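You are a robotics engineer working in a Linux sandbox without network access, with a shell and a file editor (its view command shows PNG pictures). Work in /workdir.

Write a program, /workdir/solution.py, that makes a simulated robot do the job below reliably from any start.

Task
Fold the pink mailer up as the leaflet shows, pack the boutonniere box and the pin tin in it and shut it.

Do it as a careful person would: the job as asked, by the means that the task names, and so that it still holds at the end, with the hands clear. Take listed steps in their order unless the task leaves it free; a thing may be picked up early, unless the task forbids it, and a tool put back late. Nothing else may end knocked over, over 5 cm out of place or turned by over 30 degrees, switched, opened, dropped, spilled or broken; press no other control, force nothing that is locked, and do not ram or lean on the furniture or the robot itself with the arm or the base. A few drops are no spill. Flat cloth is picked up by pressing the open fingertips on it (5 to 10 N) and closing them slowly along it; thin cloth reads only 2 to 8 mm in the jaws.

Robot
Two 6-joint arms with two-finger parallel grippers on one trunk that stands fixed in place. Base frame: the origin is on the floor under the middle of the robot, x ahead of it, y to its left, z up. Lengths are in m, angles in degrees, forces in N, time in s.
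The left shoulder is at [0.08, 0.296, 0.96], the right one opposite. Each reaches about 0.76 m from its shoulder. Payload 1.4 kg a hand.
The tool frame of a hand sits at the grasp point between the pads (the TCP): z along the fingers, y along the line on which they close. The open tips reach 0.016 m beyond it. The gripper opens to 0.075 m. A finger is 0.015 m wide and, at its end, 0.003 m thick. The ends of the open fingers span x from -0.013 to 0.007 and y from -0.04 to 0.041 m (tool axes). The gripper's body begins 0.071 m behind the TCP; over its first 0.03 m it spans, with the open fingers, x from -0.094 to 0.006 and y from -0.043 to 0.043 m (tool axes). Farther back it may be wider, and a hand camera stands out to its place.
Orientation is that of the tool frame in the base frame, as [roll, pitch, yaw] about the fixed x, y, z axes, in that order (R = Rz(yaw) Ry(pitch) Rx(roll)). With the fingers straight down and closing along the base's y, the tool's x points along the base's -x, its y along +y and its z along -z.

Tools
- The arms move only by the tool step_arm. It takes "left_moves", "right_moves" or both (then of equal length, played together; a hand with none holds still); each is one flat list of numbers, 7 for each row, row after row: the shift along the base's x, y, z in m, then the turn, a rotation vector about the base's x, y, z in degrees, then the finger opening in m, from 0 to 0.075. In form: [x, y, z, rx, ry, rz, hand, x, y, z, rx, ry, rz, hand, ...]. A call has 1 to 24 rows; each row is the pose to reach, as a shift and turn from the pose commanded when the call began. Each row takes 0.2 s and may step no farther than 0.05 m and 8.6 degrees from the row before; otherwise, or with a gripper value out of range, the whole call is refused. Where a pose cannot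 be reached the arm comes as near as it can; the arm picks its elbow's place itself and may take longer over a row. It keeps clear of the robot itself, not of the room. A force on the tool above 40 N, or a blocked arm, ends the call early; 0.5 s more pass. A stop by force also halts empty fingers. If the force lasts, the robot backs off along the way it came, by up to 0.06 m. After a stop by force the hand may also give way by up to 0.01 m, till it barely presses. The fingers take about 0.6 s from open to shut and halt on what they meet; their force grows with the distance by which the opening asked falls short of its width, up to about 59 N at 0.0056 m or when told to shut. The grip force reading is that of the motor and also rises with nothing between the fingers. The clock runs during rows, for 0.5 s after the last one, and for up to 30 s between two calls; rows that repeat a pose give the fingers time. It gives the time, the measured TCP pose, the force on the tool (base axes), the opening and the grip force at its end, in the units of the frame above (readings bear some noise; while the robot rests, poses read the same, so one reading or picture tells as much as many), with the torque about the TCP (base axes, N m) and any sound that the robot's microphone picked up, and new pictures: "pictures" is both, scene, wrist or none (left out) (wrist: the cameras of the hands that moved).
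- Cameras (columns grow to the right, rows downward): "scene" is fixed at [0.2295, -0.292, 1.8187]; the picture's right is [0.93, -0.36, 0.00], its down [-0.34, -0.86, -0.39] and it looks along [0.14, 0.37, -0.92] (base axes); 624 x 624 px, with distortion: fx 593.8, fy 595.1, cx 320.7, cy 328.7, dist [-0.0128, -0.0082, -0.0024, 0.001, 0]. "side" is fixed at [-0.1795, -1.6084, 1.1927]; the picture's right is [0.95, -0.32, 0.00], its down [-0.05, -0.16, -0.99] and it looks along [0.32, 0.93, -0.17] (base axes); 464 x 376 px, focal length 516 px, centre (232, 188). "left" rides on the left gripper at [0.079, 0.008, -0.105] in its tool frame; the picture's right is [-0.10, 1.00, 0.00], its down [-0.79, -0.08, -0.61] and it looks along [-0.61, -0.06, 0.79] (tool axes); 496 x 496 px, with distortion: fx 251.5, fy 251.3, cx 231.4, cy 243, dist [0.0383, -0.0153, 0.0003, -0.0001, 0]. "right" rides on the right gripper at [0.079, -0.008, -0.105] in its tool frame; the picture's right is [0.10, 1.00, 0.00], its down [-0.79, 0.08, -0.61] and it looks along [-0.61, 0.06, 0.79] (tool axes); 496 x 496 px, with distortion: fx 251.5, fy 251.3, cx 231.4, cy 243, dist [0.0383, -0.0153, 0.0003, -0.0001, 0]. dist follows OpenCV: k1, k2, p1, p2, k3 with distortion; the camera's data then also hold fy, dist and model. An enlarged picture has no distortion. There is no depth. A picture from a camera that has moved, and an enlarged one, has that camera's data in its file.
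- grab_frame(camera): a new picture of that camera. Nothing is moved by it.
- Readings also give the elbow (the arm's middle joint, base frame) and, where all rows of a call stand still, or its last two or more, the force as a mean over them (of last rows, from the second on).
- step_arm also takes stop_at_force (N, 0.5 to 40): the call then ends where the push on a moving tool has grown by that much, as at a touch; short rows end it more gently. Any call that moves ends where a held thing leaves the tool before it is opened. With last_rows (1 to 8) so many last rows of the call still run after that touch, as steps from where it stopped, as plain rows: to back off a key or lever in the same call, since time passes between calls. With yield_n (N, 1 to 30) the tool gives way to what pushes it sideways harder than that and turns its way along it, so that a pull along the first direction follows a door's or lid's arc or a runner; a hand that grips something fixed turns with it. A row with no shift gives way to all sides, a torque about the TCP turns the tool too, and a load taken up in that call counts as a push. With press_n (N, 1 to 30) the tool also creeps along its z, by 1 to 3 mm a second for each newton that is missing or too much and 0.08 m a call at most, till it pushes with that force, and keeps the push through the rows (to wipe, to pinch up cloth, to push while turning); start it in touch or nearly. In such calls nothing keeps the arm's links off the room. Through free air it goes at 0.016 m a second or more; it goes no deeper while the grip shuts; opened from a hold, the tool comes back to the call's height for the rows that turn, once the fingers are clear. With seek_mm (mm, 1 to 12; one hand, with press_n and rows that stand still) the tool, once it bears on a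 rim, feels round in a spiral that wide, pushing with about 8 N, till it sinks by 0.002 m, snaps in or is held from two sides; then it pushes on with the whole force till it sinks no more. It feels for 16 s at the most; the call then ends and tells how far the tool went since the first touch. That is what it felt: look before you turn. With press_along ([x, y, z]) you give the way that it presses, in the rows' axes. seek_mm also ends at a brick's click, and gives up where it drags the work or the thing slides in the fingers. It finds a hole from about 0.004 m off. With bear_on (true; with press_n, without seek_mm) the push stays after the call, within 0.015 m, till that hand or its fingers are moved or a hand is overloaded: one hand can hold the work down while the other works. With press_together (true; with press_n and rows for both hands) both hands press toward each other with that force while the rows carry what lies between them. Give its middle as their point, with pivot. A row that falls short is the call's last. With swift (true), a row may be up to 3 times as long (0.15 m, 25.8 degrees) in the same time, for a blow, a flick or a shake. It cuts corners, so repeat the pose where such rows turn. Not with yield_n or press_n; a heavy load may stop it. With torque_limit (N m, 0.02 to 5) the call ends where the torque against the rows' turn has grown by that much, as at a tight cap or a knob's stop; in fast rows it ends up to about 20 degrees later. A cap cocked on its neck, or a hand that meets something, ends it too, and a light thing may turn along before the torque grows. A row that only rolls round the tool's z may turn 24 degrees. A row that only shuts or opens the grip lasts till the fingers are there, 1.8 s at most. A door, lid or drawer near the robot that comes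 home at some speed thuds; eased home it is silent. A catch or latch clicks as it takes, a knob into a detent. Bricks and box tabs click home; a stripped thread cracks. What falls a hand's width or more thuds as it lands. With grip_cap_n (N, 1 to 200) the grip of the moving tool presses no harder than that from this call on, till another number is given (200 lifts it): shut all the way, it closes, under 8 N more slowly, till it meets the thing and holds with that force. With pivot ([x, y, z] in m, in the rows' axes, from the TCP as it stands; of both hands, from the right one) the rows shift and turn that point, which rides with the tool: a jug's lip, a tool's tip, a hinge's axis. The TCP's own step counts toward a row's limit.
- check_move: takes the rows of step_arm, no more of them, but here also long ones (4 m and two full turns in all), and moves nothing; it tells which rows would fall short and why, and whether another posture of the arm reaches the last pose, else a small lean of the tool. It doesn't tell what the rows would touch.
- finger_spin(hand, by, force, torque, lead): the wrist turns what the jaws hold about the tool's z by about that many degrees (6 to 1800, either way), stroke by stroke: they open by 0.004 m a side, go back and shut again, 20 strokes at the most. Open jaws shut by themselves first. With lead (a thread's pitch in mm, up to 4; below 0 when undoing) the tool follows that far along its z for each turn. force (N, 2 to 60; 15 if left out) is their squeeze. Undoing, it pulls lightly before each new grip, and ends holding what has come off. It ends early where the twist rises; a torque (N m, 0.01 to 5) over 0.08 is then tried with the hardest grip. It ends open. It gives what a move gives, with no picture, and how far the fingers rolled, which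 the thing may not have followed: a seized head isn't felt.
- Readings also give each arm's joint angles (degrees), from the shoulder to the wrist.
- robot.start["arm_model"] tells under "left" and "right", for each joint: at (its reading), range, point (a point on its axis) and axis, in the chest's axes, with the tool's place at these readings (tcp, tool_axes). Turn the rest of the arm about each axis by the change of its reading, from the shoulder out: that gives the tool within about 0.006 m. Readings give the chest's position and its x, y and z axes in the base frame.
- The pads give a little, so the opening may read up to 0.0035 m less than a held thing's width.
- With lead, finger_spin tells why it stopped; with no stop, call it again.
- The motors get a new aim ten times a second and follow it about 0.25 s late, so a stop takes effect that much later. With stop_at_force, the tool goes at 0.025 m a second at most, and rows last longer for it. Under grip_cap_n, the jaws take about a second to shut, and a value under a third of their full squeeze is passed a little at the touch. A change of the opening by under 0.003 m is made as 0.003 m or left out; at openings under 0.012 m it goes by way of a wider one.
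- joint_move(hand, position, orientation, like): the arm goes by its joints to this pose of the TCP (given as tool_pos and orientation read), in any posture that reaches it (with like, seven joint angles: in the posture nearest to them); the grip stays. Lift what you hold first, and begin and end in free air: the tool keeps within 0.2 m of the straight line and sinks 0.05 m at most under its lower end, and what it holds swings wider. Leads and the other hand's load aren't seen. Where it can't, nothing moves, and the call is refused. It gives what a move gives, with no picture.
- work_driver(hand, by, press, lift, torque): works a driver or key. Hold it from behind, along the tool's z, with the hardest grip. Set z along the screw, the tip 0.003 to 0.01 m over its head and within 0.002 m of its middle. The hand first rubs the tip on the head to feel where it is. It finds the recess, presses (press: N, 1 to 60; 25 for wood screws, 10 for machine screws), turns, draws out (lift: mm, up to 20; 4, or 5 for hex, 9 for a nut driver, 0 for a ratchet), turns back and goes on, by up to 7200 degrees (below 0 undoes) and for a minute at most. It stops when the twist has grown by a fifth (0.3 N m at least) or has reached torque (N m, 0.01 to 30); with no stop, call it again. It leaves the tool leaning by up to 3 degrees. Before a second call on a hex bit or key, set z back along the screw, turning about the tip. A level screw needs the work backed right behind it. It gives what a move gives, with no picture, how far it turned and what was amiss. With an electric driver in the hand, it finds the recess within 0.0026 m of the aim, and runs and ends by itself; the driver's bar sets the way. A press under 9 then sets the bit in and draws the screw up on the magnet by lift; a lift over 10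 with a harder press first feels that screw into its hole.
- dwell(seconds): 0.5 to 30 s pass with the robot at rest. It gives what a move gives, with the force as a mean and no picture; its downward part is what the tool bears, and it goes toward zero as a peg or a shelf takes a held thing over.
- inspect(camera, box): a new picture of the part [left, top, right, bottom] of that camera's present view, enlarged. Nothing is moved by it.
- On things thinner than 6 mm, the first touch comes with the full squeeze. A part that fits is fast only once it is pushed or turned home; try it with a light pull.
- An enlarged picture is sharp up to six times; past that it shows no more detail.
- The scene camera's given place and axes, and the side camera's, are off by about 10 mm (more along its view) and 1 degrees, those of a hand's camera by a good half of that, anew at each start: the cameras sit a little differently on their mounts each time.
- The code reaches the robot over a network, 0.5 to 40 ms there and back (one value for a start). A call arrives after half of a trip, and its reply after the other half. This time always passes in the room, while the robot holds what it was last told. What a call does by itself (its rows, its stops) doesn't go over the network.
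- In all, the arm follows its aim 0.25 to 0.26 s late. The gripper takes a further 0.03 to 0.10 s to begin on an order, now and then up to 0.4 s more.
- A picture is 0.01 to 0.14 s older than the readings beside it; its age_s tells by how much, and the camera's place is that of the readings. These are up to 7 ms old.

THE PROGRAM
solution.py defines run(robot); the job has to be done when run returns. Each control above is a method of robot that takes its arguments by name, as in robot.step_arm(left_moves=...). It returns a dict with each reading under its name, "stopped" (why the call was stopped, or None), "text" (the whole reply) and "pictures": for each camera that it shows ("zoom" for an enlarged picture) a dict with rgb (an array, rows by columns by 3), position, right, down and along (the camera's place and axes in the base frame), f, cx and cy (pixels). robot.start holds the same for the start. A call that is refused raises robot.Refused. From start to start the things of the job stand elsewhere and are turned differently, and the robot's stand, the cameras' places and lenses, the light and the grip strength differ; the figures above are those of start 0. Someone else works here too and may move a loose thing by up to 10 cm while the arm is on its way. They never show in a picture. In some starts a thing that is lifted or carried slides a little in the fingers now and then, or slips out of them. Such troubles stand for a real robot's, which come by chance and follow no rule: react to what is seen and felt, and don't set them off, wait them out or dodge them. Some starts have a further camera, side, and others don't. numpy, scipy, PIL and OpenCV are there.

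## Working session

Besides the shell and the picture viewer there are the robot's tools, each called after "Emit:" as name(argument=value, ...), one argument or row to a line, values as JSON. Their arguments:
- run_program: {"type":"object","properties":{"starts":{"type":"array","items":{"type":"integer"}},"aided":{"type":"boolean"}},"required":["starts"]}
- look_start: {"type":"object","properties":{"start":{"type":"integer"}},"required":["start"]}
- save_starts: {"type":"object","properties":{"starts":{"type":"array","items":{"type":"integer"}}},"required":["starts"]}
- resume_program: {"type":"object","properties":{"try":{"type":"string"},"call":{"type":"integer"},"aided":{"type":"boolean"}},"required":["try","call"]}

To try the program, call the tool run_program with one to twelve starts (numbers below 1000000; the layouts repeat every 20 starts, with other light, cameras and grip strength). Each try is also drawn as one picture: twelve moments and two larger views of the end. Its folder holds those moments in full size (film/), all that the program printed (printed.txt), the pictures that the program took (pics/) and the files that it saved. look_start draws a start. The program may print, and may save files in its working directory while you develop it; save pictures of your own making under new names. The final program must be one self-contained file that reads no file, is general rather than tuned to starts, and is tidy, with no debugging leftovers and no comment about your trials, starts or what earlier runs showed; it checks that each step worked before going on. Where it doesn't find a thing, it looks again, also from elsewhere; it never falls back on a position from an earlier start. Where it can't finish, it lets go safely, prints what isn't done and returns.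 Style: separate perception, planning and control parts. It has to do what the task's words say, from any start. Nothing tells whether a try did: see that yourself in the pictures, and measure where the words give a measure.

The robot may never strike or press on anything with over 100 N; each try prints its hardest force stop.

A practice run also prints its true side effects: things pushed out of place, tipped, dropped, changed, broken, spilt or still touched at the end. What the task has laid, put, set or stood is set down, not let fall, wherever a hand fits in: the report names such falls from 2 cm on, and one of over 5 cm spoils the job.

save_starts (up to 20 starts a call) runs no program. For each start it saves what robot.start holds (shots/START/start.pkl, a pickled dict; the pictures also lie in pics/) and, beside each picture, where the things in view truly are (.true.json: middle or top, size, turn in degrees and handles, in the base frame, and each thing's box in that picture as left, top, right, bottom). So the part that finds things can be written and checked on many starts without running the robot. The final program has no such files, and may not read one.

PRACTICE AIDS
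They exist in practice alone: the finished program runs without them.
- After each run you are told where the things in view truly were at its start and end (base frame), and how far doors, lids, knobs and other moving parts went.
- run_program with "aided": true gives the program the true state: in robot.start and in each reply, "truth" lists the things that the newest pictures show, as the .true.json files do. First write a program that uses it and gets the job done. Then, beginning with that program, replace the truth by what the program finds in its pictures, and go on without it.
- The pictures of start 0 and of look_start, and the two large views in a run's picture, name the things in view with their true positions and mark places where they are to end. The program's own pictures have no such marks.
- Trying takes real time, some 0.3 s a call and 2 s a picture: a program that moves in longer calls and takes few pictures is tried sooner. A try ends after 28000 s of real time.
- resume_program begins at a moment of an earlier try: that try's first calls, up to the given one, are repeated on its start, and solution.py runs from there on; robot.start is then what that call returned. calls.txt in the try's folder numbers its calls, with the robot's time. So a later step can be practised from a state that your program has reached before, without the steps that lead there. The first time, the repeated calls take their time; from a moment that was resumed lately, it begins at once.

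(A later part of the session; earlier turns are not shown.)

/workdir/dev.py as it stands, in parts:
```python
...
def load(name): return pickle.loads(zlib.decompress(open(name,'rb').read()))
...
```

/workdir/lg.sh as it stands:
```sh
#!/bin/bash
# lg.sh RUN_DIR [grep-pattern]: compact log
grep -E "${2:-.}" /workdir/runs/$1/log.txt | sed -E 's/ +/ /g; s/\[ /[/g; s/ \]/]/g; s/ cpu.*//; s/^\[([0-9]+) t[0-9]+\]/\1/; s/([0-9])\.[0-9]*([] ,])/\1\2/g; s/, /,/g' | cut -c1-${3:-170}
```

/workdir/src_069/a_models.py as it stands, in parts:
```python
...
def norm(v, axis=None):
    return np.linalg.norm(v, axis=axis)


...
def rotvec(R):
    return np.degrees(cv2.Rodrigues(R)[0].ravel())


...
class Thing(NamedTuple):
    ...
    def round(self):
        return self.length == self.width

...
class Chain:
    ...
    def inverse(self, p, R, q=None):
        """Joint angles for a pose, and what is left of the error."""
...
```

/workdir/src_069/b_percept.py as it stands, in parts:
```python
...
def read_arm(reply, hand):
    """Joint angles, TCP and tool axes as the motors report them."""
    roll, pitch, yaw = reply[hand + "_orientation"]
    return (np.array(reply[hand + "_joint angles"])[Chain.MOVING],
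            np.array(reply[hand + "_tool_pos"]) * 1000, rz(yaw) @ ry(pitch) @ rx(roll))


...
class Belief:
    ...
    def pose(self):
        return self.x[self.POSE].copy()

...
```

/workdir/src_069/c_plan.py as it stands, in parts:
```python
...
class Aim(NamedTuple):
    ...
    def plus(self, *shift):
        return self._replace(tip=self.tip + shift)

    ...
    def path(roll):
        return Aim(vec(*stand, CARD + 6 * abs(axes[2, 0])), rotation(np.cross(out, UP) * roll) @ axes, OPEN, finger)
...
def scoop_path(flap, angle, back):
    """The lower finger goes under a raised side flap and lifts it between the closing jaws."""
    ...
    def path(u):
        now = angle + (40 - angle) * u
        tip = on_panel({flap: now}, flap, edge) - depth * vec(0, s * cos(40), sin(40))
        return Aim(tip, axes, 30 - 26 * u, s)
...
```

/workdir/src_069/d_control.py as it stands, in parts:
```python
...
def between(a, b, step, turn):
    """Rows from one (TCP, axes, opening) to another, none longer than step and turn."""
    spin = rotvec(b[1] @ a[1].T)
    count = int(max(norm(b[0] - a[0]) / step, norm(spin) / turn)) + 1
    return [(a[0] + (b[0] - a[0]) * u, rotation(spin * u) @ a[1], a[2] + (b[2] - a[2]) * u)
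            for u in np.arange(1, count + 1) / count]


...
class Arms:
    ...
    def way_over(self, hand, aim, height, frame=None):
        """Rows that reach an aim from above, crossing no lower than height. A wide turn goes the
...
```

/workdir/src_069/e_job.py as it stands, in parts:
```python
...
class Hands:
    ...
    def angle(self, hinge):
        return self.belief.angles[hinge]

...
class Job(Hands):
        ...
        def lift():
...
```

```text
truly, at the end (base frame, m): pink mailer middle [0.323, 0.021, 0.732], turned -92.0 degrees; boutonniere box middle [0.542, -0.185, 0.742], turned 179.0 degrees; pink mailer inside top [0.327, 0.021, 0.733], turned -92.0 degrees; pin tin middle [0.532, 0.373, 0.739], turned -102.0 degrees; pink mailer right lid wing middle [0.443, -0.084, 0.831], turned to 0.3 degrees (shut 90.0, open 0.0); pink mailer left inner wall middle [0.33, 0.213, 0.732], turned to 1.0 degrees (shut 90.0, open 0.0); pink mailer left wall top middle [0.329, 0.178, 0.732], turned to 0.1 degrees (shut 90.0, open 0.0); pink mailer right back ear middle [0.393, -0.092, 0.757], turned to 0.4 degrees (shut 90.0, open 0.0); pink mailer right inner wall middle [0.316, -0.171, 0.732], turned to 0.0 degrees (shut 90.0, open 0.0); pink mailer right wall top middle [0.318, -0.136, 0.732], turned to 0.0 degrees (shut 90.0, open 0.0); pink mailer left lid wing middle [0.44, 0.115, 0.838], turned to 28.8 degrees (shut 90.0, open 0.0); pink mailer left outer wall middle [0.328, 0.142, 0.732], turned to -0.0 degrees (shut 90.0, open 0.0); pink mailer left back ear middle [0.401, 0.128, 0.757], turned to 0.3 degrees (shut 90.0, open 0.0); pink mailer right outer wall middle [0.319, -0.1, 0.732], turned to 0.0 degrees (shut 90.0, open 0.0); pink mailer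 left front ear middle [0.24, 0.134, 0.732], turned to 0.1 degrees (shut 90.0, open 0.0); pink mailer lid middle [0.446, 0.017, 0.831], turned to 0.3 degrees (shut 90.0, open 0.0)
truly, parts that move: pink mailer left inner wall turns from 90 (shut) to 0 (open) degrees: 0 at the start, 0 to 2.5 on the way, 1 at the end; pink mailer left front ear turns from 90 (shut) to 0 (open) degrees: -0 at the start, -0 to 0.1 on the way, 0.1 at the end; pink mailer left wall top turns from 90 (shut) to 0 (open) degrees: 0 at the start, -1 to 0.5 on the way, 0.1 at the end; pink mailer right lid wing turns from 90 (shut) to 0 (open) degrees: 0 at the start, 0 to 0.4 on the way, 0.3 at the end; pink mailer left outer wall turns from 90 (shut) to 0 (open) degrees: -0 at the start, -0.6 to 0.1 on the way, -0 at the end; pink mailer left back ear turns from 90 (shut) to 0 (open) degrees: 0 at the start, 0 to 0.3 on the way, 0.3 at the end; pink mailer back wall turns from 90 (shut) to 0 (open) degrees: -0 at the start, -0.1 to 111.5 on the way, 56.1 at the end; pink mailer front wall turns from 90 (shut) to 0 (open) degrees: 0 at the start, 0 to 0 on the way, 0 at the end
UNFINISHED loosen the walls from the table a flap does not come off the table

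start 8: the program ran to its end; ended at 934 s after 583 calls; force stops 0; side effects: none; picture: runs/070_start8/film.png
truly, at the start (base frame, m): pink mailer middle [0.296, -0.077, 0.731], turned -93.0 degrees; boutonniere box middle [0.446, -0.294, 0.742], turned 90.0 degrees; pink mailer inside top [0.3, -0.077, 0.733], turned -93.0 degrees; pin tin middle [0.502, 0.304, 0.739], turned -19.0 degrees; short red rose middle [0.286, 0.459, 0.808], turned -90.0 degrees; short cream rose middle [0.286, 0.383, 0.808], turned -90.0 degrees; short red rose middle [0.196, 0.459, 0.808], turned -90.0 degrees; short cream rose middle [0.196, 0.383, 0.808], turned -90.0 degrees; pink mailer right wall top middle [0.288, -0.233, 0.731], turned to 0.0 degrees (shut 90.0, open 0.0); pink mailer right outer wall middle [0.29, -0.198, 0.731], turned to -0.0 degrees (shut 90.0, open 0.0); pink mailer right back ear middle [0.378, -0.191, 0.731], turned to 0.0 degrees (shut 90.0, open 0.0); pink mailer right inner wall middle [0.286, -0.269, 0.731], turned to 0.0 degrees (shut 90.0, open 0.0); rose rack middle [0.24, 0.422, 0.755], turned -90.0 degrees; pink mailer right front ear middle [0.203, -0.182, 0.731], turned to -0.0 degrees (shut 90.0, open 0.0); pink mailer right lid wing middle [0.467, -0.186, 0.731], turned to 0.0 degrees (shut 90.0, open 0.0); pink mailer back wall middle [0.385, -0.081, 0.731], turned to -0.0 degrees (shut 90.0, open 0.0)
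truly, at the end (base frame, m): pink mailer middle [0.398, -0.013, 0.732], turned -80.0 degrees; boutonniere box middle [0.55, -0.256, 0.742], turned -1.0 degrees; pink mailer inside top [0.402, -0.013, 0.733], turned -80.0 degrees; pin tin middle [0.595, 0.265, 0.739], turned -59.0 degrees; pink mailer left inner wall middle [0.364, 0.173, 0.744], turned to 23.2 degrees (shut 90.0, open 0.0); pink mailer left lid wing middle [0.492, 0.103, 0.834], turned to 27.8 degrees (shut 90.0, open 0.0); pink mailer right inner wall middle [0.431, -0.199, 0.746], turned to 24.9 degrees (shut 90.0, open 0.0); pink mailer left back ear middle [0.442, 0.106, 0.761], turned to -1.1 degrees (shut 90.0, open 0.0); pink mailer left wall top middle [0.37, 0.141, 0.732], turned to 0.3 degrees (shut 90.0, open 0.0); short cream rose middle [0.286, 0.383, 0.808], turned -90.0 degrees; pink mailer right wall top middle [0.425, -0.168, 0.732], turned to 1.3 degrees (shut 90.0, open 0.0); pink mailer right front ear middle [0.333, -0.137, 0.742], turned to 1.3 degrees (shut 90.0, open 0.0); pink mailer left outer wall middle [0.376, 0.106, 0.731], turned to 0.0 degrees (shut 90.0, open 0.0); pink mailer right outer wall middle [0.419, -0.132, 0.732], turned to -0.0 degrees (shut 90.0, open 0.0); pink mailer right back ear middle [0.481, -0.11, 0.761], turned to -0.6 degrees (shut 90.0, open 0.0); pink mailer left front ear middle [0.294, 0.08, 0.742], turned to 0.1 degrees (shut 90.0, open 0.0)
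truly, parts that move: pink mailer right wall top turns from 90 (shut) to 0 (open) degrees: 0 at the start, -0.3 to 7.9 on the way, 1.3 at the end; pink mailer right outer wall turns from 90 (shut) to 0 (open) degrees: -0 at the start, -0.2 to 9.3 on the way, -0 at the end; pink mailer right back ear turns from 90 (shut) to 0 (open) degrees: 0 at the start, -11.9 to 0.2 on the way, -0.6 at the end; pink mailer right inner wall turns from 90 (shut) to 0 (open) degrees: 0 at the start, 0 to 48.7 on the way, 24.9 at the end; pink mailer right front ear turns from 90 (shut) to 0 (open) degrees: -0 at the start, -0 to 7.7 on the way, 1.3 at the end; pink mailer right lid wing turns from 90 (shut) to 0 (open) degrees: 0 at the start, 0 to 0.2 on the way, 0.1 at the end; pink mailer back wall turns from 90 (shut) to 0 (open) degrees: -0 at the start, -0.1 to 140.8 on the way, 75 at the end; pink mailer left inner wall turns from 90 (shut) to 0 (open) degrees: 0 at the start, 0 to 48.4 on the way, 23.2 at the end
UNFINISHED fold up the back wall the mailer is not where it should be

start 12: the program ran to its end; ended at 302 s after 228 calls; force stops 1, the hardest at 40 N; side effects: mailer is still touched; picture: runs/070_start12/film.png
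truly, at the start (base frame, m): pink mailer middle [0.422, 0.149, 0.731], turned -115.0 degrees; boutonniere box middle [0.515, -0.144, 0.742], turned 11.0 degrees; pink mailer inside top [0.426, 0.147, 0.733], turned -115.0 degrees; pin tin middle [0.456, 0.414, 0.739], turned 99.0 degrees; short red rose middle [0.346, 0.559, 0.808], turned -90.0 degrees; short cream rose middle [0.346, 0.483, 0.808], turned -90.0 degrees; short red rose middle [0.436, 0.559, 0.808], turned -90.0 degrees; short cream rose middle [0.436, 0.483, 0.808], turned -90.0 degrees; rose rack middle [0.39, 0.522, 0.755], turned -90.0 degrees; tube cap middle [0.39, 0.683, 0.736], turned -90.0 degrees; tube cap middle [0.39, 0.743, 0.736], turned -90.0 degrees; pink mailer left front ear middle [0.389, 0.286, 0.731], turned to -0.0 degrees (shut 90.0, open 0.0); hat box middle [0.57, 0.773, 0.779], turned -90.0 degrees; pink mailer left inner wall middle [0.503, 0.323, 0.731], turned to 0.0 degrees (shut 90.0, open 0.0); pink mailer right inner wall middle [0.341, -0.025, 0.731], turned to 0.0 degrees (shut 90.0, open 0.0); pink mailer left wall top middle [0.488, 0.292, 0.731], turned to 0.0 degrees (shut 90.0, open 0.0)
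truly, at the end (base frame, m): pink mailer middle [0.375, -0.002, 0.731], turned -91.0 degrees; boutonniere box middle [0.557, -0.23, 0.742], turned 0.0 degrees; pink mailer inside top [0.379, -0.002, 0.733], turned -91.0 degrees; pin tin middle [0.521, 0.464, 0.739], turned 100.0 degrees; pink mailer front wall middle [0.286, -0.001, 0.732], turned to 0.2 degrees (shut 90.0, open 0.0); pink mailer right outer wall middle [0.373, -0.123, 0.732], turned to 0.1 degrees (shut 90.0, open 0.0); pink mailer right front ear middle [0.286, -0.111, 0.732], turned to 0.1 degrees (shut 90.0, open 0.0); pink mailer back wall middle [0.464, -0.003, 0.731], turned to -0.0 degrees (shut 90.0, open 0.0); pink mailer right wall top middle [0.373, -0.159, 0.732], turned to 0.7 degrees (shut 90.0, open 0.0); pink mailer right back ear middle [0.461, -0.113, 0.732], turned to 0.1 degrees (shut 90.0, open 0.0); pink mailer left outer wall middle [0.376, 0.119, 0.732], turned to 0.0 degrees (shut 90.0, open 0.0); pink mailer left front ear middle [0.288, 0.109, 0.732], turned to 0.1 degrees (shut 90.0, open 0.0); pink mailer right inner wall middle [0.372, -0.191, 0.746], turned to 25.7 degrees (shut 90.0, open 0.0); pink mailer left back ear middle [0.463, 0.107, 0.732], turned to 0.5 degrees (shut 90.0, open 0.0); pink mailer left wall top middle [0.376, 0.155, 0.732], turned to -0.0 degrees (shut 90.0, open 0.0); pink mailer left inner wall middle [0.377, 0.19, 0.732], turned to 0.0 degrees (shut 90.0, open 0.0)
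truly, parts that move: pink mailer left front ear turns from 90 (shut) to 0 (open) degrees: -0 at the start, -0 to 0.1 on the way, 0.1 at the end; pink mailer left inner wall turns from 90 (shut) to 0 (open) degrees: 0 at the start, 0 to 0 on the way, 0 at the end; pink mailer right inner wall turns from 90 (shut) to 0 (open) degrees: 0 at the start, -0.3 to 50.7 on the way, 25.7 at the end; pink mailer left wall top turns from 90 (shut) to 0 (open) degrees: 0 at the start, 0 to 0 on the way, -0 at the end; pink mailer front wall turns from 90 (shut) to 0 (open) degrees: 0 at the start, 0 to 0.2 on the way, 0.2 at the end; pink mailer left outer wall turns from 90 (shut) to 0 (open) degrees: -0 at the start, -0 to 0.1 on the way, 0 at the end; pink mailer right front ear turns from 90 (shut) to 0 (open) degrees: -0 at the start, -0 to 0.2 on the way, 0.1 at the end; pink mailer right outer wall turns from 90 (shut) to 0 (open) degrees: -0 at the start, -0.2 to 1.5 on the way, 0.1 at the end
UNFINISHED lift the lid the lid does not stay ajar

start 14: the program ran to its end; ended at 1510 s after 1046 calls; force stops 0; side effects: none; picture: runs/070_start14/film.png
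truly, at the start (base frame, m): pink mailer middle [0.443, 0.188, 0.731], turned -91.0 degrees; boutonniere box middle [0.59, -0.098, 0.742], turned 175.0 degrees; pink mailer inside top [0.447, 0.188, 0.733], turned -91.0 degrees; pin tin middle [0.621, 0.407, 0.739], turned -133.0 degrees; pink mailer left front ear middle [0.357, 0.299, 0.731], turned to -0.0 degrees (shut 90.0, open 0.0); pink mailer front wall middle [0.355, 0.189, 0.731], turned to 0.0 degrees (shut 90.0, open 0.0); short cream rose middle [0.346, 0.533, 0.808], turned -90.0 degrees; pink mailer left outer wall middle [0.444, 0.309, 0.731], turned to -0.0 degrees (shut 90.0, open 0.0); pink mailer left wall top middle [0.445, 0.345, 0.731], turned to 0.0 degrees (shut 90.0, open 0.0); pink mailer left inner wall middle [0.445, 0.38, 0.731], turned to 0.0 degrees (shut 90.0, open 0.0); short cream rose middle [0.436, 0.533, 0.808], turned -90.0 degrees; pink mailer right front ear middle [0.355, 0.079, 0.731], turned to -0.0 degrees (shut 90.0, open 0.0); pink mailer left back ear middle [0.532, 0.297, 0.731], turned to 0.0 degrees (shut 90.0, open 0.0); short red rose middle [0.346, 0.609, 0.808], turned -90.0 degrees; pink mailer back wall middle [0.532, 0.187, 0.731], turned to -0.0 degrees (shut 90.0, open 0.0); rose rack middle [0.39, 0.572, 0.755], turned -90.0 degrees
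truly, at the end (base frame, m): pink mailer middle [0.425, 0.028, 0.731], turned -90.0 degrees; boutonniere box middle [0.427, -0.003, 0.745], turned -179.0 degrees; pink mailer inside top [0.429, 0.028, 0.733], turned -90.0 degrees; pin tin middle [0.426, 0.056, 0.742], turned -135.0 degrees; pink mailer left wall top middle [0.425, 0.113, 0.797], turned to 83.4 degrees (shut 90.0, open 0.0); pink mailer right wall top middle [0.424, -0.057, 0.797], turned to 83.4 degrees (shut 90.0, open 0.0); pink mailer left front ear middle [0.394, 0.114, 0.763], turned to 89.5 degrees (shut 90.0, open 0.0); pink mailer left outer wall middle [0.425, 0.117, 0.764], turned to 89.6 degrees (shut 90.0, open 0.0); pink mailer left inner wall middle [0.425, 0.11, 0.765], turned to 95.9 degrees (shut 90.0, open 0.0); pink mailer left lid wing middle [0.427, 0.104, 0.771], turned to 92.0 degrees (shut 90.0, open 0.0); pink mailer right outer wall middle [0.424, -0.06, 0.764], turned to 89.6 degrees (shut 90.0, open 0.0); pink mailer right front ear middle [0.393, -0.057, 0.763], turned to 89.9 degrees (shut 90.0, open 0.0); pink mailer right inner wall middle [0.424, -0.053, 0.765], turned to 96.0 degrees (shut 90.0, open 0.0); pink mailer right lid wing middle [0.426, -0.048, 0.771], turned to 92.2 degrees (shut 90.0, open 0.0); pink mailer left back ear middle [0.456, 0.113, 0.762], turned to 89.5 degrees (shut 90.0, open 0.0); pink mailer right back ear middle [0.455, -0.057, 0.762], turned to 90.0 degrees (shut 90.0, open 0.0)
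truly, parts that move: pink mailer left front ear turns from 90 (shut) to 0 (open) degrees: -0 at the start, -43.8 to 155.9 on the way, 89.5 at the end; pink mailer front wall turns from 90 (shut) to 0 (open) degrees: 0 at the start, 0 to 150.8 on the way, 89.4 at the end; pink mailer left outer wall turns from 90 (shut) to 0 (open) degrees: -0 at the start, -0.2 to 90.5 on the way, 89.6 at the end; pink mailer left wall top turns from 90 (shut) to 0 (open) degrees: 0 at the start, -0.5 to 98.2 on the way, 83.4 at the end; pink mailer left inner wall turns from 90 (shut) to 0 (open) degrees: 0 at the start, 0 to 110.5 on the way, 95.9 at the end; pink mailer right front ear turns from 90 (shut) to 0 (open) degrees: -0 at the start, -43.8 to 154.2 on the way, 89.9 at the end; pink mailer left back ear turns from 90 (shut) to 0 (open) degrees: 0 at the start, -38.8 to 156.2 on the way, 89.5 at the end; pink mailer back wall turns from 90 (shut) to 0 (open) degrees: -0 at the start, -0.1 to 150.7 on the way, 91 at the end
ok [424.2  25.1  -1.6] d[-0.3 -3.2 -1.2] F=90 B=90 L=87(91?) K=90 lFE=90 lBE=90 lO=90 lT=80(83) lI=99(96) lW=93 rFE=90 rBE=90 rO=90 rT=80(83) rI=99(96) rW=93

start 17: the program ran to its end; ended at 435 s after 338 calls; force stops 0; side effects: none; picture: runs/070_start17/film.png
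truly, at the start (base frame, m): pink mailer middle [0.244, 0.007, 0.731], turned -79.0 degrees; boutonniere box middle [0.454, -0.172, 0.742], turned -43.0 degrees; pink mailer inside top [0.247, 0.008, 0.733], turned -79.0 degrees; pin tin middle [0.478, 0.308, 0.739], turned 52.0 degrees; short red rose middle [0.286, 0.509, 0.808], turned -90.0 degrees; short cream rose middle [0.286, 0.433, 0.808], turned -90.0 degrees; short red rose middle [0.196, 0.509, 0.808], turned -90.0 degrees; short cream rose middle [0.196, 0.433, 0.808], turned -90.0 degrees; rose rack middle [0.24, 0.472, 0.755], turned -90.0 degrees; tube cap middle [0.24, 0.633, 0.736], turned -90.0 degrees; tube cap middle [0.24, 0.693, 0.736], turned -90.0 degrees; hat box middle [0.42, 0.723, 0.779], turned -90.0 degrees; pink mailer right inner wall middle [0.28, -0.181, 0.731], turned to 0.0 degrees (shut 90.0, open 0.0); pink mailer left inner wall middle [0.207, 0.196, 0.731], turned to 0.0 degrees (shut 90.0, open 0.0); pink mailer right wall top middle [0.273, -0.147, 0.731], turned to 0.0 degrees (shut 90.0, open 0.0); pink mailer left wall top middle [0.214, 0.162, 0.731], turned to 0.0 degrees (shut 90.0, open 0.0)
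truly, at the end (base frame, m): pink mailer middle [0.297, -0.013, 0.732], turned -93.0 degrees; boutonniere box middle [0.553, -0.256, 0.742], turned 0.0 degrees; pink mailer inside top [0.301, -0.013, 0.733], turned -93.0 degrees; pin tin middle [0.59, 0.287, 0.739], turned 14.0 degrees; pink mailer right inner wall middle [0.286, -0.204, 0.732], turned to 0.8 degrees (shut 90.0, open 0.0); pink mailer right wall top middle [0.288, -0.169, 0.732], turned to -0.2 degrees (shut 90.0, open 0.0); pink mailer right outer wall middle [0.29, -0.133, 0.732], turned to 0.0 degrees (shut 90.0, open 0.0); pink mailer right back ear middle [0.364, -0.127, 0.758], turned to 0.2 degrees (shut 90.0, open 0.0); pink mailer right front ear middle [0.203, -0.117, 0.732], turned to 0.3 degrees (shut 90.0, open 0.0); pink mailer right lid wing middle [0.412, -0.12, 0.833], turned to 0.2 degrees (shut 90.0, open 0.0); pink mailer left lid wing middle [0.413, 0.079, 0.839], turned to 29.6 degrees (shut 90.0, open 0.0); pink mailer left inner wall middle [0.307, 0.176, 0.745], turned to 25.2 degrees (shut 90.0, open 0.0); pink mailer left back ear middle [0.376, 0.093, 0.758], turned to 0.2 degrees (shut 90.0, open 0.0); pink mailer left wall top middle [0.306, 0.144, 0.732], turned to -0.4 degrees (shut 90.0, open 0.0); pink mailer back wall middle [0.371, -0.017, 0.759], turned to 57.1 degrees (shut 90.0, open 0.0); pink mailer front wall middle [0.208, -0.008, 0.732], turned to 0.0 degrees (shut 90.0, open 0.0)
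truly, parts that move: pink mailer right inner wall turns from 90 (shut) to 0 (open) degrees: 0 at the start, 0 to 1.1 on the way, 0.8 at the end; pink mailer left inner wall turns from 90 (shut) to 0 (open) degrees: 0 at the start, 0 to 50.7 on the way, 25.2 at the end; pink mailer right wall top turns from 90 (shut) to 0 (open) degrees: 0 at the start, -0.3 to 0.1 on the way, -0.2 at the end; pink mailer left wall top turns from 90 (shut) to 0 (open) degrees: 0 at the start, -0.4 to 7 on the way, -0.4 at the end; pink mailer left lid wing turns from 90 (shut) to 0 (open) degrees: 0 at the start, 0 to 56 on the way, 29.6 at the end; pink mailer left back ear turns from 90 (shut) to 0 (open) degrees: 0 at the start, 0 to 0.3 on the way, 0.2 at the end; pink mailer right back ear turns from 90 (shut) to 0 (open) degrees: 0 at the start, 0 to 0.3 on the way, 0.2 at the end; pink mailer right outer wall turns from 90 (shut) to 0 (open) degrees: -0 at the start, -0.1 to -0 on the way, 0 at the end
UNFINISHED loosen the walls from the table a flap does not come off the table
```

```bash
cd /workdir; cat > l2.sh <<'E'
#!/bin/bash
# l2.sh RUN from to [extra grep -v]
./lg.sh $1 . 230 | awk -v a=$2 -v b=$3 '$1>=a && $1<=b' | grep -vE "200 ->${4:+|$4}" | sed -E 's/(lFE|lBE|rFE|rBE)=-?[0-9]+(\([-0-9?]+\))?( |$)//g; s/; the commanded pose.*//; s/\(the readings are from[^)]*\)?//g' | cut -c1-170
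E
chmod +x l2.sh; ./l2.sh 070_start1 95 200; echo; ./l2.sh 070_start12 15 240 "touch|prise"
```

```text
100 look position>drag slr [99,99,99] [371 -17 0] d[-3 3 0] lW=27
101 find position bou None [550 -232 0] true [552 -240 179 12]
101 find position pin None None true [509 418 -42 9]
101 ===== 2 lift the lid
104 look lift_lid>holding>approach r [93] [370 -16 0] d[-3 4 0] lW=27
113 touch lift_lid>holding r [-18 -18 5] tip [-17 -18 4] F [-3,-0,10]
115 NOTE (row 9: the arm can't take that pose from this posture; 0 m and 4 degrees) lift>scoop>approach
121 BACK OFF ('left',) lift_lid short
122 NOTE (row 1: the arm can't take that pose from this posture; 0 m and 5 degrees) lift_lid>back_off
129 look lift_lid sl [100,94] [371 -17 0] d[-3 3 0] lW=27
130 NOTE (row 10: the arm can't take that pose from this posture; 0 m and 8 degrees) lift>scoop>approach
136 BACK OFF ('left',) lift_lid short
137 NOTE (row 1: the arm can't take that pose from this posture; 0 m and 4 degrees) lift_lid>back_off
146 look lift_lid sl [99,95] [371 -17 0] d[-3 3 0] lW=27
147 NOTE (row 9: the arm can't take that pose from this posture; 0 m and 8 degrees) lift>scoop>approach
153 BACK OFF ('left',) lift_lid short
154 NOTE (row 1: the arm can't take that pose from this posture; 0 m and 5 degrees) lift_lid>back_off
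161 look lift_lid sl [100,97] [371 -17 0] d[-3 3 0] lW=27
161 UNFINISHED the lid does not stay ajar

18 find position>park>pick bou right [510 -148 10] true [515 -144 11 12]
25 jaws position>park>pick r 30 15 -> 45 
36 check left hand would fall short: row 1,2 (row 1: joint 6 at its end (1 is at the shoulder); short by 0 m and 150 degrees; another posture of the arm
41 find position>park>pick pin left None true [521 467 99 9]
44 find park>pick>locate pin None [521 459 0] true [521 467 99 9]
48 find position>park>pick pin left [524 464 0] true [521 467 99 9]
54 jaws position>park>pick l 32 15 -> 46 
56 NOTE (row 13: the arm is stretched; 0 m and 0 degrees) position>park
59 NOTE (row 1: the arm is stretched; 0 m and 0 degrees) position>park>set_down
80 BACK OFF ('left','right') something is in the way
81 NOTE (row 1: the arm is stretched; 0 m and 1 degrees) back_off
102 look find_again slr [91,99,95] [420 144 -25] d[-2 -5 -0]
139 look drag>scoop>approach r [79] [418 145 -25] d[-3 -3 -0] rI=25
144 jaws position>drag>scoop r 0 25 -> 2 
146 look position>drag s [86] [371 -4 -0] d[-4 -3 -0] rT=0(4) rI=38(34)
152 look position>drag slr [86,99,99] [370 -4 -0] d[-4 -4 -0] rI=28(26)
153 find position bou None [549 -233 -0] true [557 -230 0 12]
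153 find position pin None None true [521 464 100 9]
153 ===== 2 lift the lid
175 look lift_lid>holding>approach r [93] [369 -6 -1] d[-5 -4 -0] lW=18 rI=27(26)
188 look lift>scoop>approach l [98] [370 -6 -1] d[-4 -4 -0] lW=18 rI=27(26)
191 NOTE stopped in row 11 (right hand): the force on the tool passed its limit at 40 N (the readings are fro ol passed its limit at 40 N 
191 BACK OFF ('left',) lift_lid stopped in row 11 (right hand): the force on the tool passed its limit at 40 N (the readings are fro
197 look lift_lid sl [86,90] [369 -6 -1] d[-4 -4 -0] lW=19 rI=27
198 NOTE (row 9: the arm can't take that pose from this posture; 0 m and 2 degrees) lift>scoop>approach
204 BACK OFF ('left',) lift_lid short
205 NOTE (row 1: the arm can't take that pose from this posture; 0 m and 6 degrees) lift_lid>back_off
212 look lift_lid sl [85,91] [369 -6 -1] d[-4 -4 -0] lW=19 rI=27
213 NOTE (row 8: the arm can't take that pose from this posture; 0 m and 3 degrees) lift>scoop>approach
219 BACK OFF ('left',) lift_lid short
220 NOTE (row 1: the arm can't take that pose from this posture; 0 m and 6 degrees) lift_lid>back_off
228 look lift_lid sl [85,91] [369 -6 -1] d[-4 -4 -0] lW=19 rI=27
228 UNFINISHED the lid does not stay ajar
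```

```bash
cd /workdir && sed -n '114,117p' runs/070_start1/calls.txt | cut -c1-300; cat > t.py <<'E'
import sys; sys.path.insert(0,'/workdir')
from dev import *
for n in (1,4,12):
    job=load(f'runs/070_start{n}/ck2.z')[0]; arms=job.arms; h=job.first; pl=job.planner; ch=job.belief.chains[h]
    back,top=pl.lift(h[0]+'W',job.belief.pose); aim=scoop_path(h[0]+'W',job.angle(h[0]+'W'),back)(0).plus(0,28*SIDE[h],25)
    way=arms.way_over(h,aim,150); rows=[r for a,b in zip([arms.sent[h],*way],way) for r in between(a,b,40,8)]
    print(n,h,job.belief.pose,back,top,[round(norm(rotvec(a[1]@b[1].T))) for a,b in zip([arms.sent[h],*way],way)]); q=read_arm(arms.reply,h)[0]
    for r in rows[::2]: q,e=ch.inverse(r[0],r[1],q); print('  ',r[0].round(),q.round(),round(e))
print(ch.limits.T)
E
python3 t.py
```

```text
114 162.7 s step_arm
115 165.2 s step_arm
116 165.9 s step_arm
117 166.6 s step_arm
1 left [371.1 -17.1   0.2] -8 85 [0, 26, 76]
   [382. 220. 915.] [  4.   2. 120.  43.  56. -86.] 0
   [442. 185. 911.] [ 11.  16. 104.  42.  62. -71.] 0
   [502. 150. 906.] [ 15.  32.  81.  48.  67. -59.] 0
   [562. 115. 901.] [ 18.  55.  42.  65.  71. -49.] 0
   [562. 115. 878.] [ 16.  68.  23.  76.  66. -39.] 2
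   [562. 115. 855.] [ 13.  72.  23.  77.  59. -30.] 19
   [562. 115. 832.] [ 11.  76.  23.  78.  53. -21.] 29
   [561. 115. 809.] [  9.  80.  23.  77.  47. -11.] 36
   [561. 115. 785.] [ 7. 85. 23. 75. 40. -0.] 38
4 left [359.5  -7.6  -0. ] 0 75 [0, 98, 0]
   [384. 219. 918.] [  4.   3. 118.  45.  56. -86.] 0
   [409. 204. 916.] [  6.  13. 107.  48.  55. -71.] 0
   [434. 189. 913.] [  6.  23.  94.  53.  53. -57.] 0
   [458. 174. 910.] [  6.  33.  82.  58.  51. -44.] 0
   [483. 158. 907.] [  6.  43.  68.  63.  48. -30.] 0
   [508. 143. 904.] [  6.  53.  53.  68.  45. -16.] 0
   [533. 128. 901.] [ 6. 65. 34. 75. 42. -0.] 0
   [546. 121. 862.] [ 6. 71. 32. 69. 41.  7.] 0
   [546. 121. 786.] [ 6. 76. 40. 57. 41.  7.] 0
12 left [370.9  -4.6  -0.5] -8 85 [0, 24, 79]
   [380. 226. 915.] [  2.   3. 119.  45.  54. -85.] 0
   [454. 200. 911.] [  8.  19.  99.  45.  60. -70.] 0
   [527. 173. 906.] [ 11.  39.  70.  55.  66. -59.] 0
   [564. 159. 891.] [ 12.  61.  33.  73.  66. -49.] 0
   [564. 159. 865.] [  9.  69.  26.  78.  61. -39.] 9
   [565. 159. 840.] [  7.  73.  26.  78.  54. -30.] 21
   [565. 159. 814.] [  5.  78.  26.  78.  48. -20.] 31
   [565. 159. 788.] [  2.  83.  26.  78.  41. -10.] 41
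[[-148.  -88.    2.  -88.    2. -118.]
 [ 173.  118.  175.   88.  178.  118.]]
```

```bash
cd /workdir && ./lg.sh 070_start12 "touch" | tail -2; ./l2.sh 070_start7 200 280 ; echo; ./l2.sh 070_start17 225 340 | cut -c1-140
```

```text
162 touch lift_lid>prise>act l [187 63 6] tip [187 63 8] F [-1,1,5]
184 touch lift_lid>holding r [-18 -18 5] tip [-18 -19 3] F [-3,-2,5]
201 touch loosen_walls>prise>act l [0 153 6] tip [-0 152 7] F [-3,0,6]
202 NOTE (row 2: the arm would meet the robot's body; 0 m and 3 degrees) loosen_walls>prise>act
214 BACK OFF ('left',) loosen_walls>prise short
215 NOTE (row 1: the arm would meet the robot's body; 0 m and 5 degrees) loosen_walls>prise>back_off
226 look loosen_walls>prise sl [100,95] [329 23 -2] d[5 1 0] B=57 lW=29
229 look prise>act>approach l [89] [329 23 -2] d[5 1 0] B=57 lW=29
236 touch loosen_walls>prise>act l [0 153 6] tip [-2 153 7] F [-1,0,9]
237 NOTE (row 2: the arm would meet the robot's body; 0 m and 4 degrees) loosen_walls>prise>act
251 look loosen_walls>prise sl [100,84] [328 22 -1] d[5 1 0] B=56 lW=29
254 look prise>act>approach l [90] [328 22 -1] d[4 1 0] B=56 lW=29
258 touch loosen_walls>prise>act l [0 153 6] tip [0 155 7] F [-2,-0,9]
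259 NOTE (row 1: the arm would meet the robot's body; 0 m and 1 degrees) loosen_walls>prise>act
265 BACK OFF ('left',) loosen_walls>prise short
266 NOTE (row 1: the arm would meet the robot's body; 0 m and 2 degrees) loosen_walls>prise>back_off
274 look loosen_walls>prise sl [100,92] [328 22 -1] d[4 1 0] B=56 lW=29
274 UNFINISHED a flap does not come off the table

226 touch loosen_walls>prise>act l [0 153 4] tip [0 153 5] F [0,-0,10]
235 look loosen_walls>prise sl [100,92] [291 -11 -2] d[-5 2 1] B=58 lI=25 lW=31
239 look prise>act>approach r [66] [291 -11 -2] d[-4 2 1] B=58 lI=25 lW=31
242 NOTE (row 2: the arm would meet the robot's body; 0 m and 0 degrees) loosen_walls>prise>act
251 touch loosen_walls>prise>act r [0 -153 4] tip [-0 -154 11] F [-0,0,0]
267 look loosen_walls>prise sr [100,71] [291 -11 -2] d[-5 2 1] B=58 lI=25 lW=31
270 look prise>act>approach r [64] [291 -12 -2] d[-5 2 0] B=58 lI=25 lW=31
277 touch loosen_walls>prise>act r [0 -153 4] tip [0 -153 4] F [-2,0,8]
278 NOTE (row 1: the arm would meet the robot's body; 0 m and 2 degrees) loosen_walls>prise>act
293 look loosen_walls>prise sr [100,78] [291 -10 -2] d[-5 2 1] B=57 lI=25 lW=31
296 look prise>act>approach r [72] [291 -9 -2] d[-5 2 1] B=57 lI=25 lW=31
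308 touch loosen_walls>prise>act r [0 -153 4] tip [0 -153 10] F [-1,0,0]
315 look loosen_walls>prise sr [100,72] [291 -10 -2] d[-5 2 1] B=57 lI=25 lW=31
318 look prise>act>approach r [71] [291 -10 -2] d[-4 2 0] B=57 lI=25 lW=31
331 touch loosen_walls>prise>act r [0 -153 4] tip [-0 -153 10] F [0,0,0]
338 look loosen_walls>prise sr [100,75] [291 -10 -2] d[-5 2 1] B=57 lI=25 lW=31
338 UNFINISHED a flap does not come off the table
```

```bash
cd /workdir && grep "=====" runs/070_start0/log.txt | tr '\n' ' '; ./l2.sh 070_start0 290 420 | cut -c1-150
```

```text
[0 t0] ===== 0 find the mailer [14 t22] ===== 1 slide the mailer before the robot [105 t139] ===== 2 lift the lid [177 t245] ===== 3 loosen the walls from the table [314 t419] ===== 4 fold up the back wall 293 look loosen_walls>prise sr [98,94] [425 -8 -0] d[-9 9 1] F=12 B=54 lI=29(25) rI=25 rW=27
296 look prise>act>approach r [99] [426 -8 -0] d[-8 9 1] F=11 B=54 lI=29(25) rI=25 rW=27
304 touch loosen_walls>prise>act r [-51 -45 4] tip [-52 -45 3] F [-0,-2,7]
313 look loosen_walls>prise sr [98,88] [426 -8 -0] d[-9 10 1] F=22 B=54 lI=28(25) rI=24 rW=27
314 ===== 4 fold up the back wall
317 look back_wall>holding>approach l [90] [426 -8 -0] d[-9 9 1] F=22 B=54 lI=27(25) rI=24 rW=27
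330 touch back_wall>holding l [0 146 5] tip [-1 144 4] F [-2,2,6]
334 look back_wall>swing_lid>approach r [94] [426 -8 -0] d[-8 10 1] F=22 B=54 lI=27(25) rI=24 rW=27
351 follow back_wall>swing_lid r aim [-14 -55 43] tip [-17 -52 44] lead [-13 -7 -14] F [4,1,4]
358 BACK OFF ('left','right') the mailer is not where it should be
367 look find_again slr [74,81,66] [64,58,61] [85,86,95] [75,60,64] [92,90,87] [404 -6 -7] d[-9 9 1] F=21 B=79 L=-21 lI=27(25) rI=25 rW=27
370 look drag>scoop>approach l [90] [405 -6 -7] d[-9 9 1] F=21 B=78 L=-21 lI=27 rI=25 rW=27
377 jaws bring_out>drag>scoop l 0 25 -> 2 
379 look back_wall>bring_out>drag s [100] [420 -12 -1] d[-8 9 1] F=22 B=78 L=-22 lT=0(4) lI=39(35) rI=25 rW=27
385 look back_wall>bring_out>drag slr [99,90,98] [421 -12 -1] d[-8 9 1] F=22 B=78 L=-22 lI=28(25) rI=25 rW=27
388 look back_wall>holding>approach l [90] [421 -13 -1] d[-8 9 1] F=22 B=78 L=-23 lI=28(25) rI=25 rW=27
400 touch back_wall>holding l [0 146 5] tip [-0 144 4] F [-1,2,5]
404 look back_wall>swing_lid>approach r [96] [421 -13 -1] d[-7 9 1] F=22 B=78 L=-22 lI=28(25) rI=24 rW=27
```

```bash
cd /workdir && for n in 4 5 6 8 14; do echo "# $n"; ./lg.sh 070_start$n "back_wall|==== 5" 200 | grep -v "200 ->\|drag" | sed -E 's/(lFE|rFE|lI|rI|lW|rW|F)=-?[0-9]+(\([-0-9?!]+\))?( |$)//g; s/back_wall>//; s/ d\[[^]]*\]//' | grep -v holding | head -5 | cut -c1-140; done; ls runs/070_start0/film; sed -n '351,353p' runs/070_start0/calls.txt
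```

```text
# 4
334 look swing_lid>approach l [93] [425 -9 -0] B=54 
350 follow swing_lid l aim [-14 55 43] tip [-12 52 47] lead [-20 6 -20] F [5,-0,9]
356 look back_wall sl [95,94] [421 -9 0] B=92 lBE=-22(0?!) rBE=-22 
360 ===== 5 fold up the front wall
# 5
313 look swing_lid>approach l [87] [401 -8 1] B=33 
328 follow swing_lid l aim [-29 62 52] tip [-30 61 52] lead [-8 4 -8] F [2,-0,4]
334 look back_wall sl [80,62] [399 -6 1] B=97(87!) L=-2(13!) K=4(0?) lBE=-12(-1?!) rBE=-14(-7!) 
338 ===== 5 fold up the front wall
# 6
328 look swing_lid>approach l [91] [425 -10 -0] B=55 
342 follow swing_lid l aim [-14 55 43] tip [-11 53 47] lead [-22 7 -19] F [5,1,10]
348 look back_wall sl [96,94] [422 -8 0] B=94 lBE=-30(0?!) rBE=-19(-29!) 
352 ===== 5 fold up the front wall
# 8
354 look swing_lid>approach l [95] [420 -12 -0] B=55 
371 follow swing_lid l aim [-14 55 43] tip [-16 52 46] lead [-14 3 -9] F [0,0,4]
420 look swing_lid>approach l [89] [421 -4 1] B=73 L=-37(1?!) 
434 follow swing_lid l aim [-14 55 43] tip [-18 52 45] lead [-10 4 -6] F [0,-0,4]
487 look swing_lid>approach l [88] [421 -7 1] B=73 L=-40(1?!) 
# 14
318 look swing_lid>approach l [93] [427 25 0] B=56 
335 follow swing_lid l aim [-14 55 43] tip [-11 53 46] lead [-21 4 -16] F [6,-0,8]
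341 look back_wall sl [99,93] [421 27 1] B=92 lBE=-20(0?!) rBE=-20 
345 ===== 5 fold up the front wall
00_0s.png
01_35s.png
02_79s.png
03_122s.png
04_164s.png
05_241s.png
06_369s.png
07_497s.png
08_613s.png
09_677s.png
10_809s.png
11_891s.png
351 460.4 s step_arm
352 485.9 s dwell
353 490.1 s step_arm
```

```bash
cd /workdir && ./l2.sh 070_start5 815 900 | sed -E 's/[lr][OTI]=[0-9]+(\([0-9?!]+\))? ?//g' | cut -c1-150 | head -14; echo; ./lg.sh 070_start5 "look (lift_lid|loosen_walls>bring_out>drag|loosen_walls>prise) " | sed -E 's/ d\[[^]]*\]//'| cut -c1-130; for n in 4 5 6 14; do echo "# $n"; ./lg.sh 070_start$n "NOTE|BACK|REFUSED" | grep -v heard | cut -c1-150; done
```

```text
817 look pack s [97] [416 -4 -0] d[9 11 0] F=89 B=90 L=6 lW=-3 
826 look pack s [95] [416 -4 -0] d[9 11 0] F=89 B=90 L=6 lW=-3 
826 ===== 10 pack the pin tin
827 check left hand would fall short: row 1,2 (row 1: joint 6 at its end (1 is at the shoulder); short by 0 m and 146 degrees; another posture of the 
832 find pack>pick pin left None true [287 394 136 9]
835 find pack>pick>locate pin None [291 401 0] true [287 394 136 9]
836 check left hand would fall short: row 1,2 (row 1: joint 6 at its end (1 is at the shoulder); short by 0 m and 147 degrees; another posture of the 
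841 find pack>pick pin left None true [287 394 136 9]
844 find pack>pick>locate pin None [291 401 0] true [287 394 136 9]
845 check left hand would fall short: row 1,2 (row 1: joint 6 at its end (1 is at the shoulder); short by 0 m and 147 degrees; another posture of the 
850 find pack>pick pin left None true [287 394 136 9]
853 find pack>pick>locate pin None [291 401 0] true [287 394 136 9]
854 check left hand would fall short: row 1,2 (row 1: joint 6 at its end (1 is at the shoulder); short by 0 m and 147 degrees; another posture of the 
859 find pack>pick pin left None true [287 394 136 9]

158 look lift_lid sl [92,96] [322 -4 -0] B=25 lW=31 rI=26
164 look lift_lid sl [91,96] [323 -4 -0] B=25 lW=32 rI=26
170 look lift_lid sl [90,97] [323 -4 -0] B=25 lW=32 rI=26
197 look lift_lid sl [7,5] [13,6] [99,93] [99,93] [99,94] [284 -24 11] B=43 lW=31 rI=25
219 look loosen_walls>prise sl [94,62] [284 -27 12] B=36(32) L=-3(1?) lI=11 lW=32 rI=25
237 look loosen_walls>prise sl [100,65] [283 -28 12] B=35(33) K=3(0?) lBE=-3 lI=21 lW=32 rI=25
250 look loosen_walls>bring_out>drag s [96] [399 -9 1] B=34 K=3(0?) lBE=-3 lI=22 lW=32 rT=0(4) rI=40(35)
256 look loosen_walls>bring_out>drag slr [96,100,91] [399 -8 1] B=34 lI=22 lW=32 rI=29(26)
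275 look loosen_walls>prise sr [93,96] [400 -8 1] F=10 B=34 lI=22 lW=32 rI=28(26)
297 look loosen_walls>prise sr [94,98] [400 -8 1] F=22 B=34 lI=22 lW=32 rI=26
# 4
380 BACK OFF ('left',) front_wall the mailer has moved
641 NOTE stopped in row 2 (right hand): the held thing left the tool; the commanded pose is now the measured stopped in row 2 (right hand): the held t
749 NOTE stopped in row 2 (left hand): the held thing left the tool; the commanded pose is now the measured o stopped in row 2 (left hand): the held t
951 NOTE (row 8: the arm can't take that pose from this posture; 0 m and 2 degrees) shut>swing
# 5
159 NOTE stopped in row 17 (left hand): the arm was blocked; the commanded pose is now the measured one stopped in row 17 (left hand): the arm was blo
159 BACK OFF ('left',) lift_lid stopped in row 17 (left hand): the arm was blocked; the commanded pose is now the measured one
165 NOTE stopped in row 17 (left hand): the arm was blocked (forearm on something outside); the commanded pos 17 (left hand): the arm was blocked (for
165 BACK OFF ('left',) lift_lid stopped in row 17 (left hand): the arm was blocked (forearm on something outside); the commanded pos
372 BACK OFF ('left',) front_wall the mailer has moved
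413 BACK OFF ('left','right') the mailer has moved
# 6
368 BACK OFF ('left',) front_wall the mailer has moved
409 BACK OFF ('left','right') the mailer has moved
967 NOTE stopped in row 1 (left hand): the held thing left the tool; the commanded pose is now the measured o stopped in row 1 (left hand): the held t
# 14
353 BACK OFF ('left','right') something is in the way
482 NOTE (row 1: joint 4 at its end (1 is at the shoulder); 0 m and 0 degrees) first_ears>ear>act
652 NOTE stopped in row 1 (right hand): the held thing left the tool; the commanded pose is now the measured stopped in row 1 (right hand): the held t
980 NOTE (row 5: joint 4 at its end (1 is at the shoulder); 0 m and 1 degrees) shut>crease_tuck
```

```bash
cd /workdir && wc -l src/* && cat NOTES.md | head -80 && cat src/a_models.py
```

```text
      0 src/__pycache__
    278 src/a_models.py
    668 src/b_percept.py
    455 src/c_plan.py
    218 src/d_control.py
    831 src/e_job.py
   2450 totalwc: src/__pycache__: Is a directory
```

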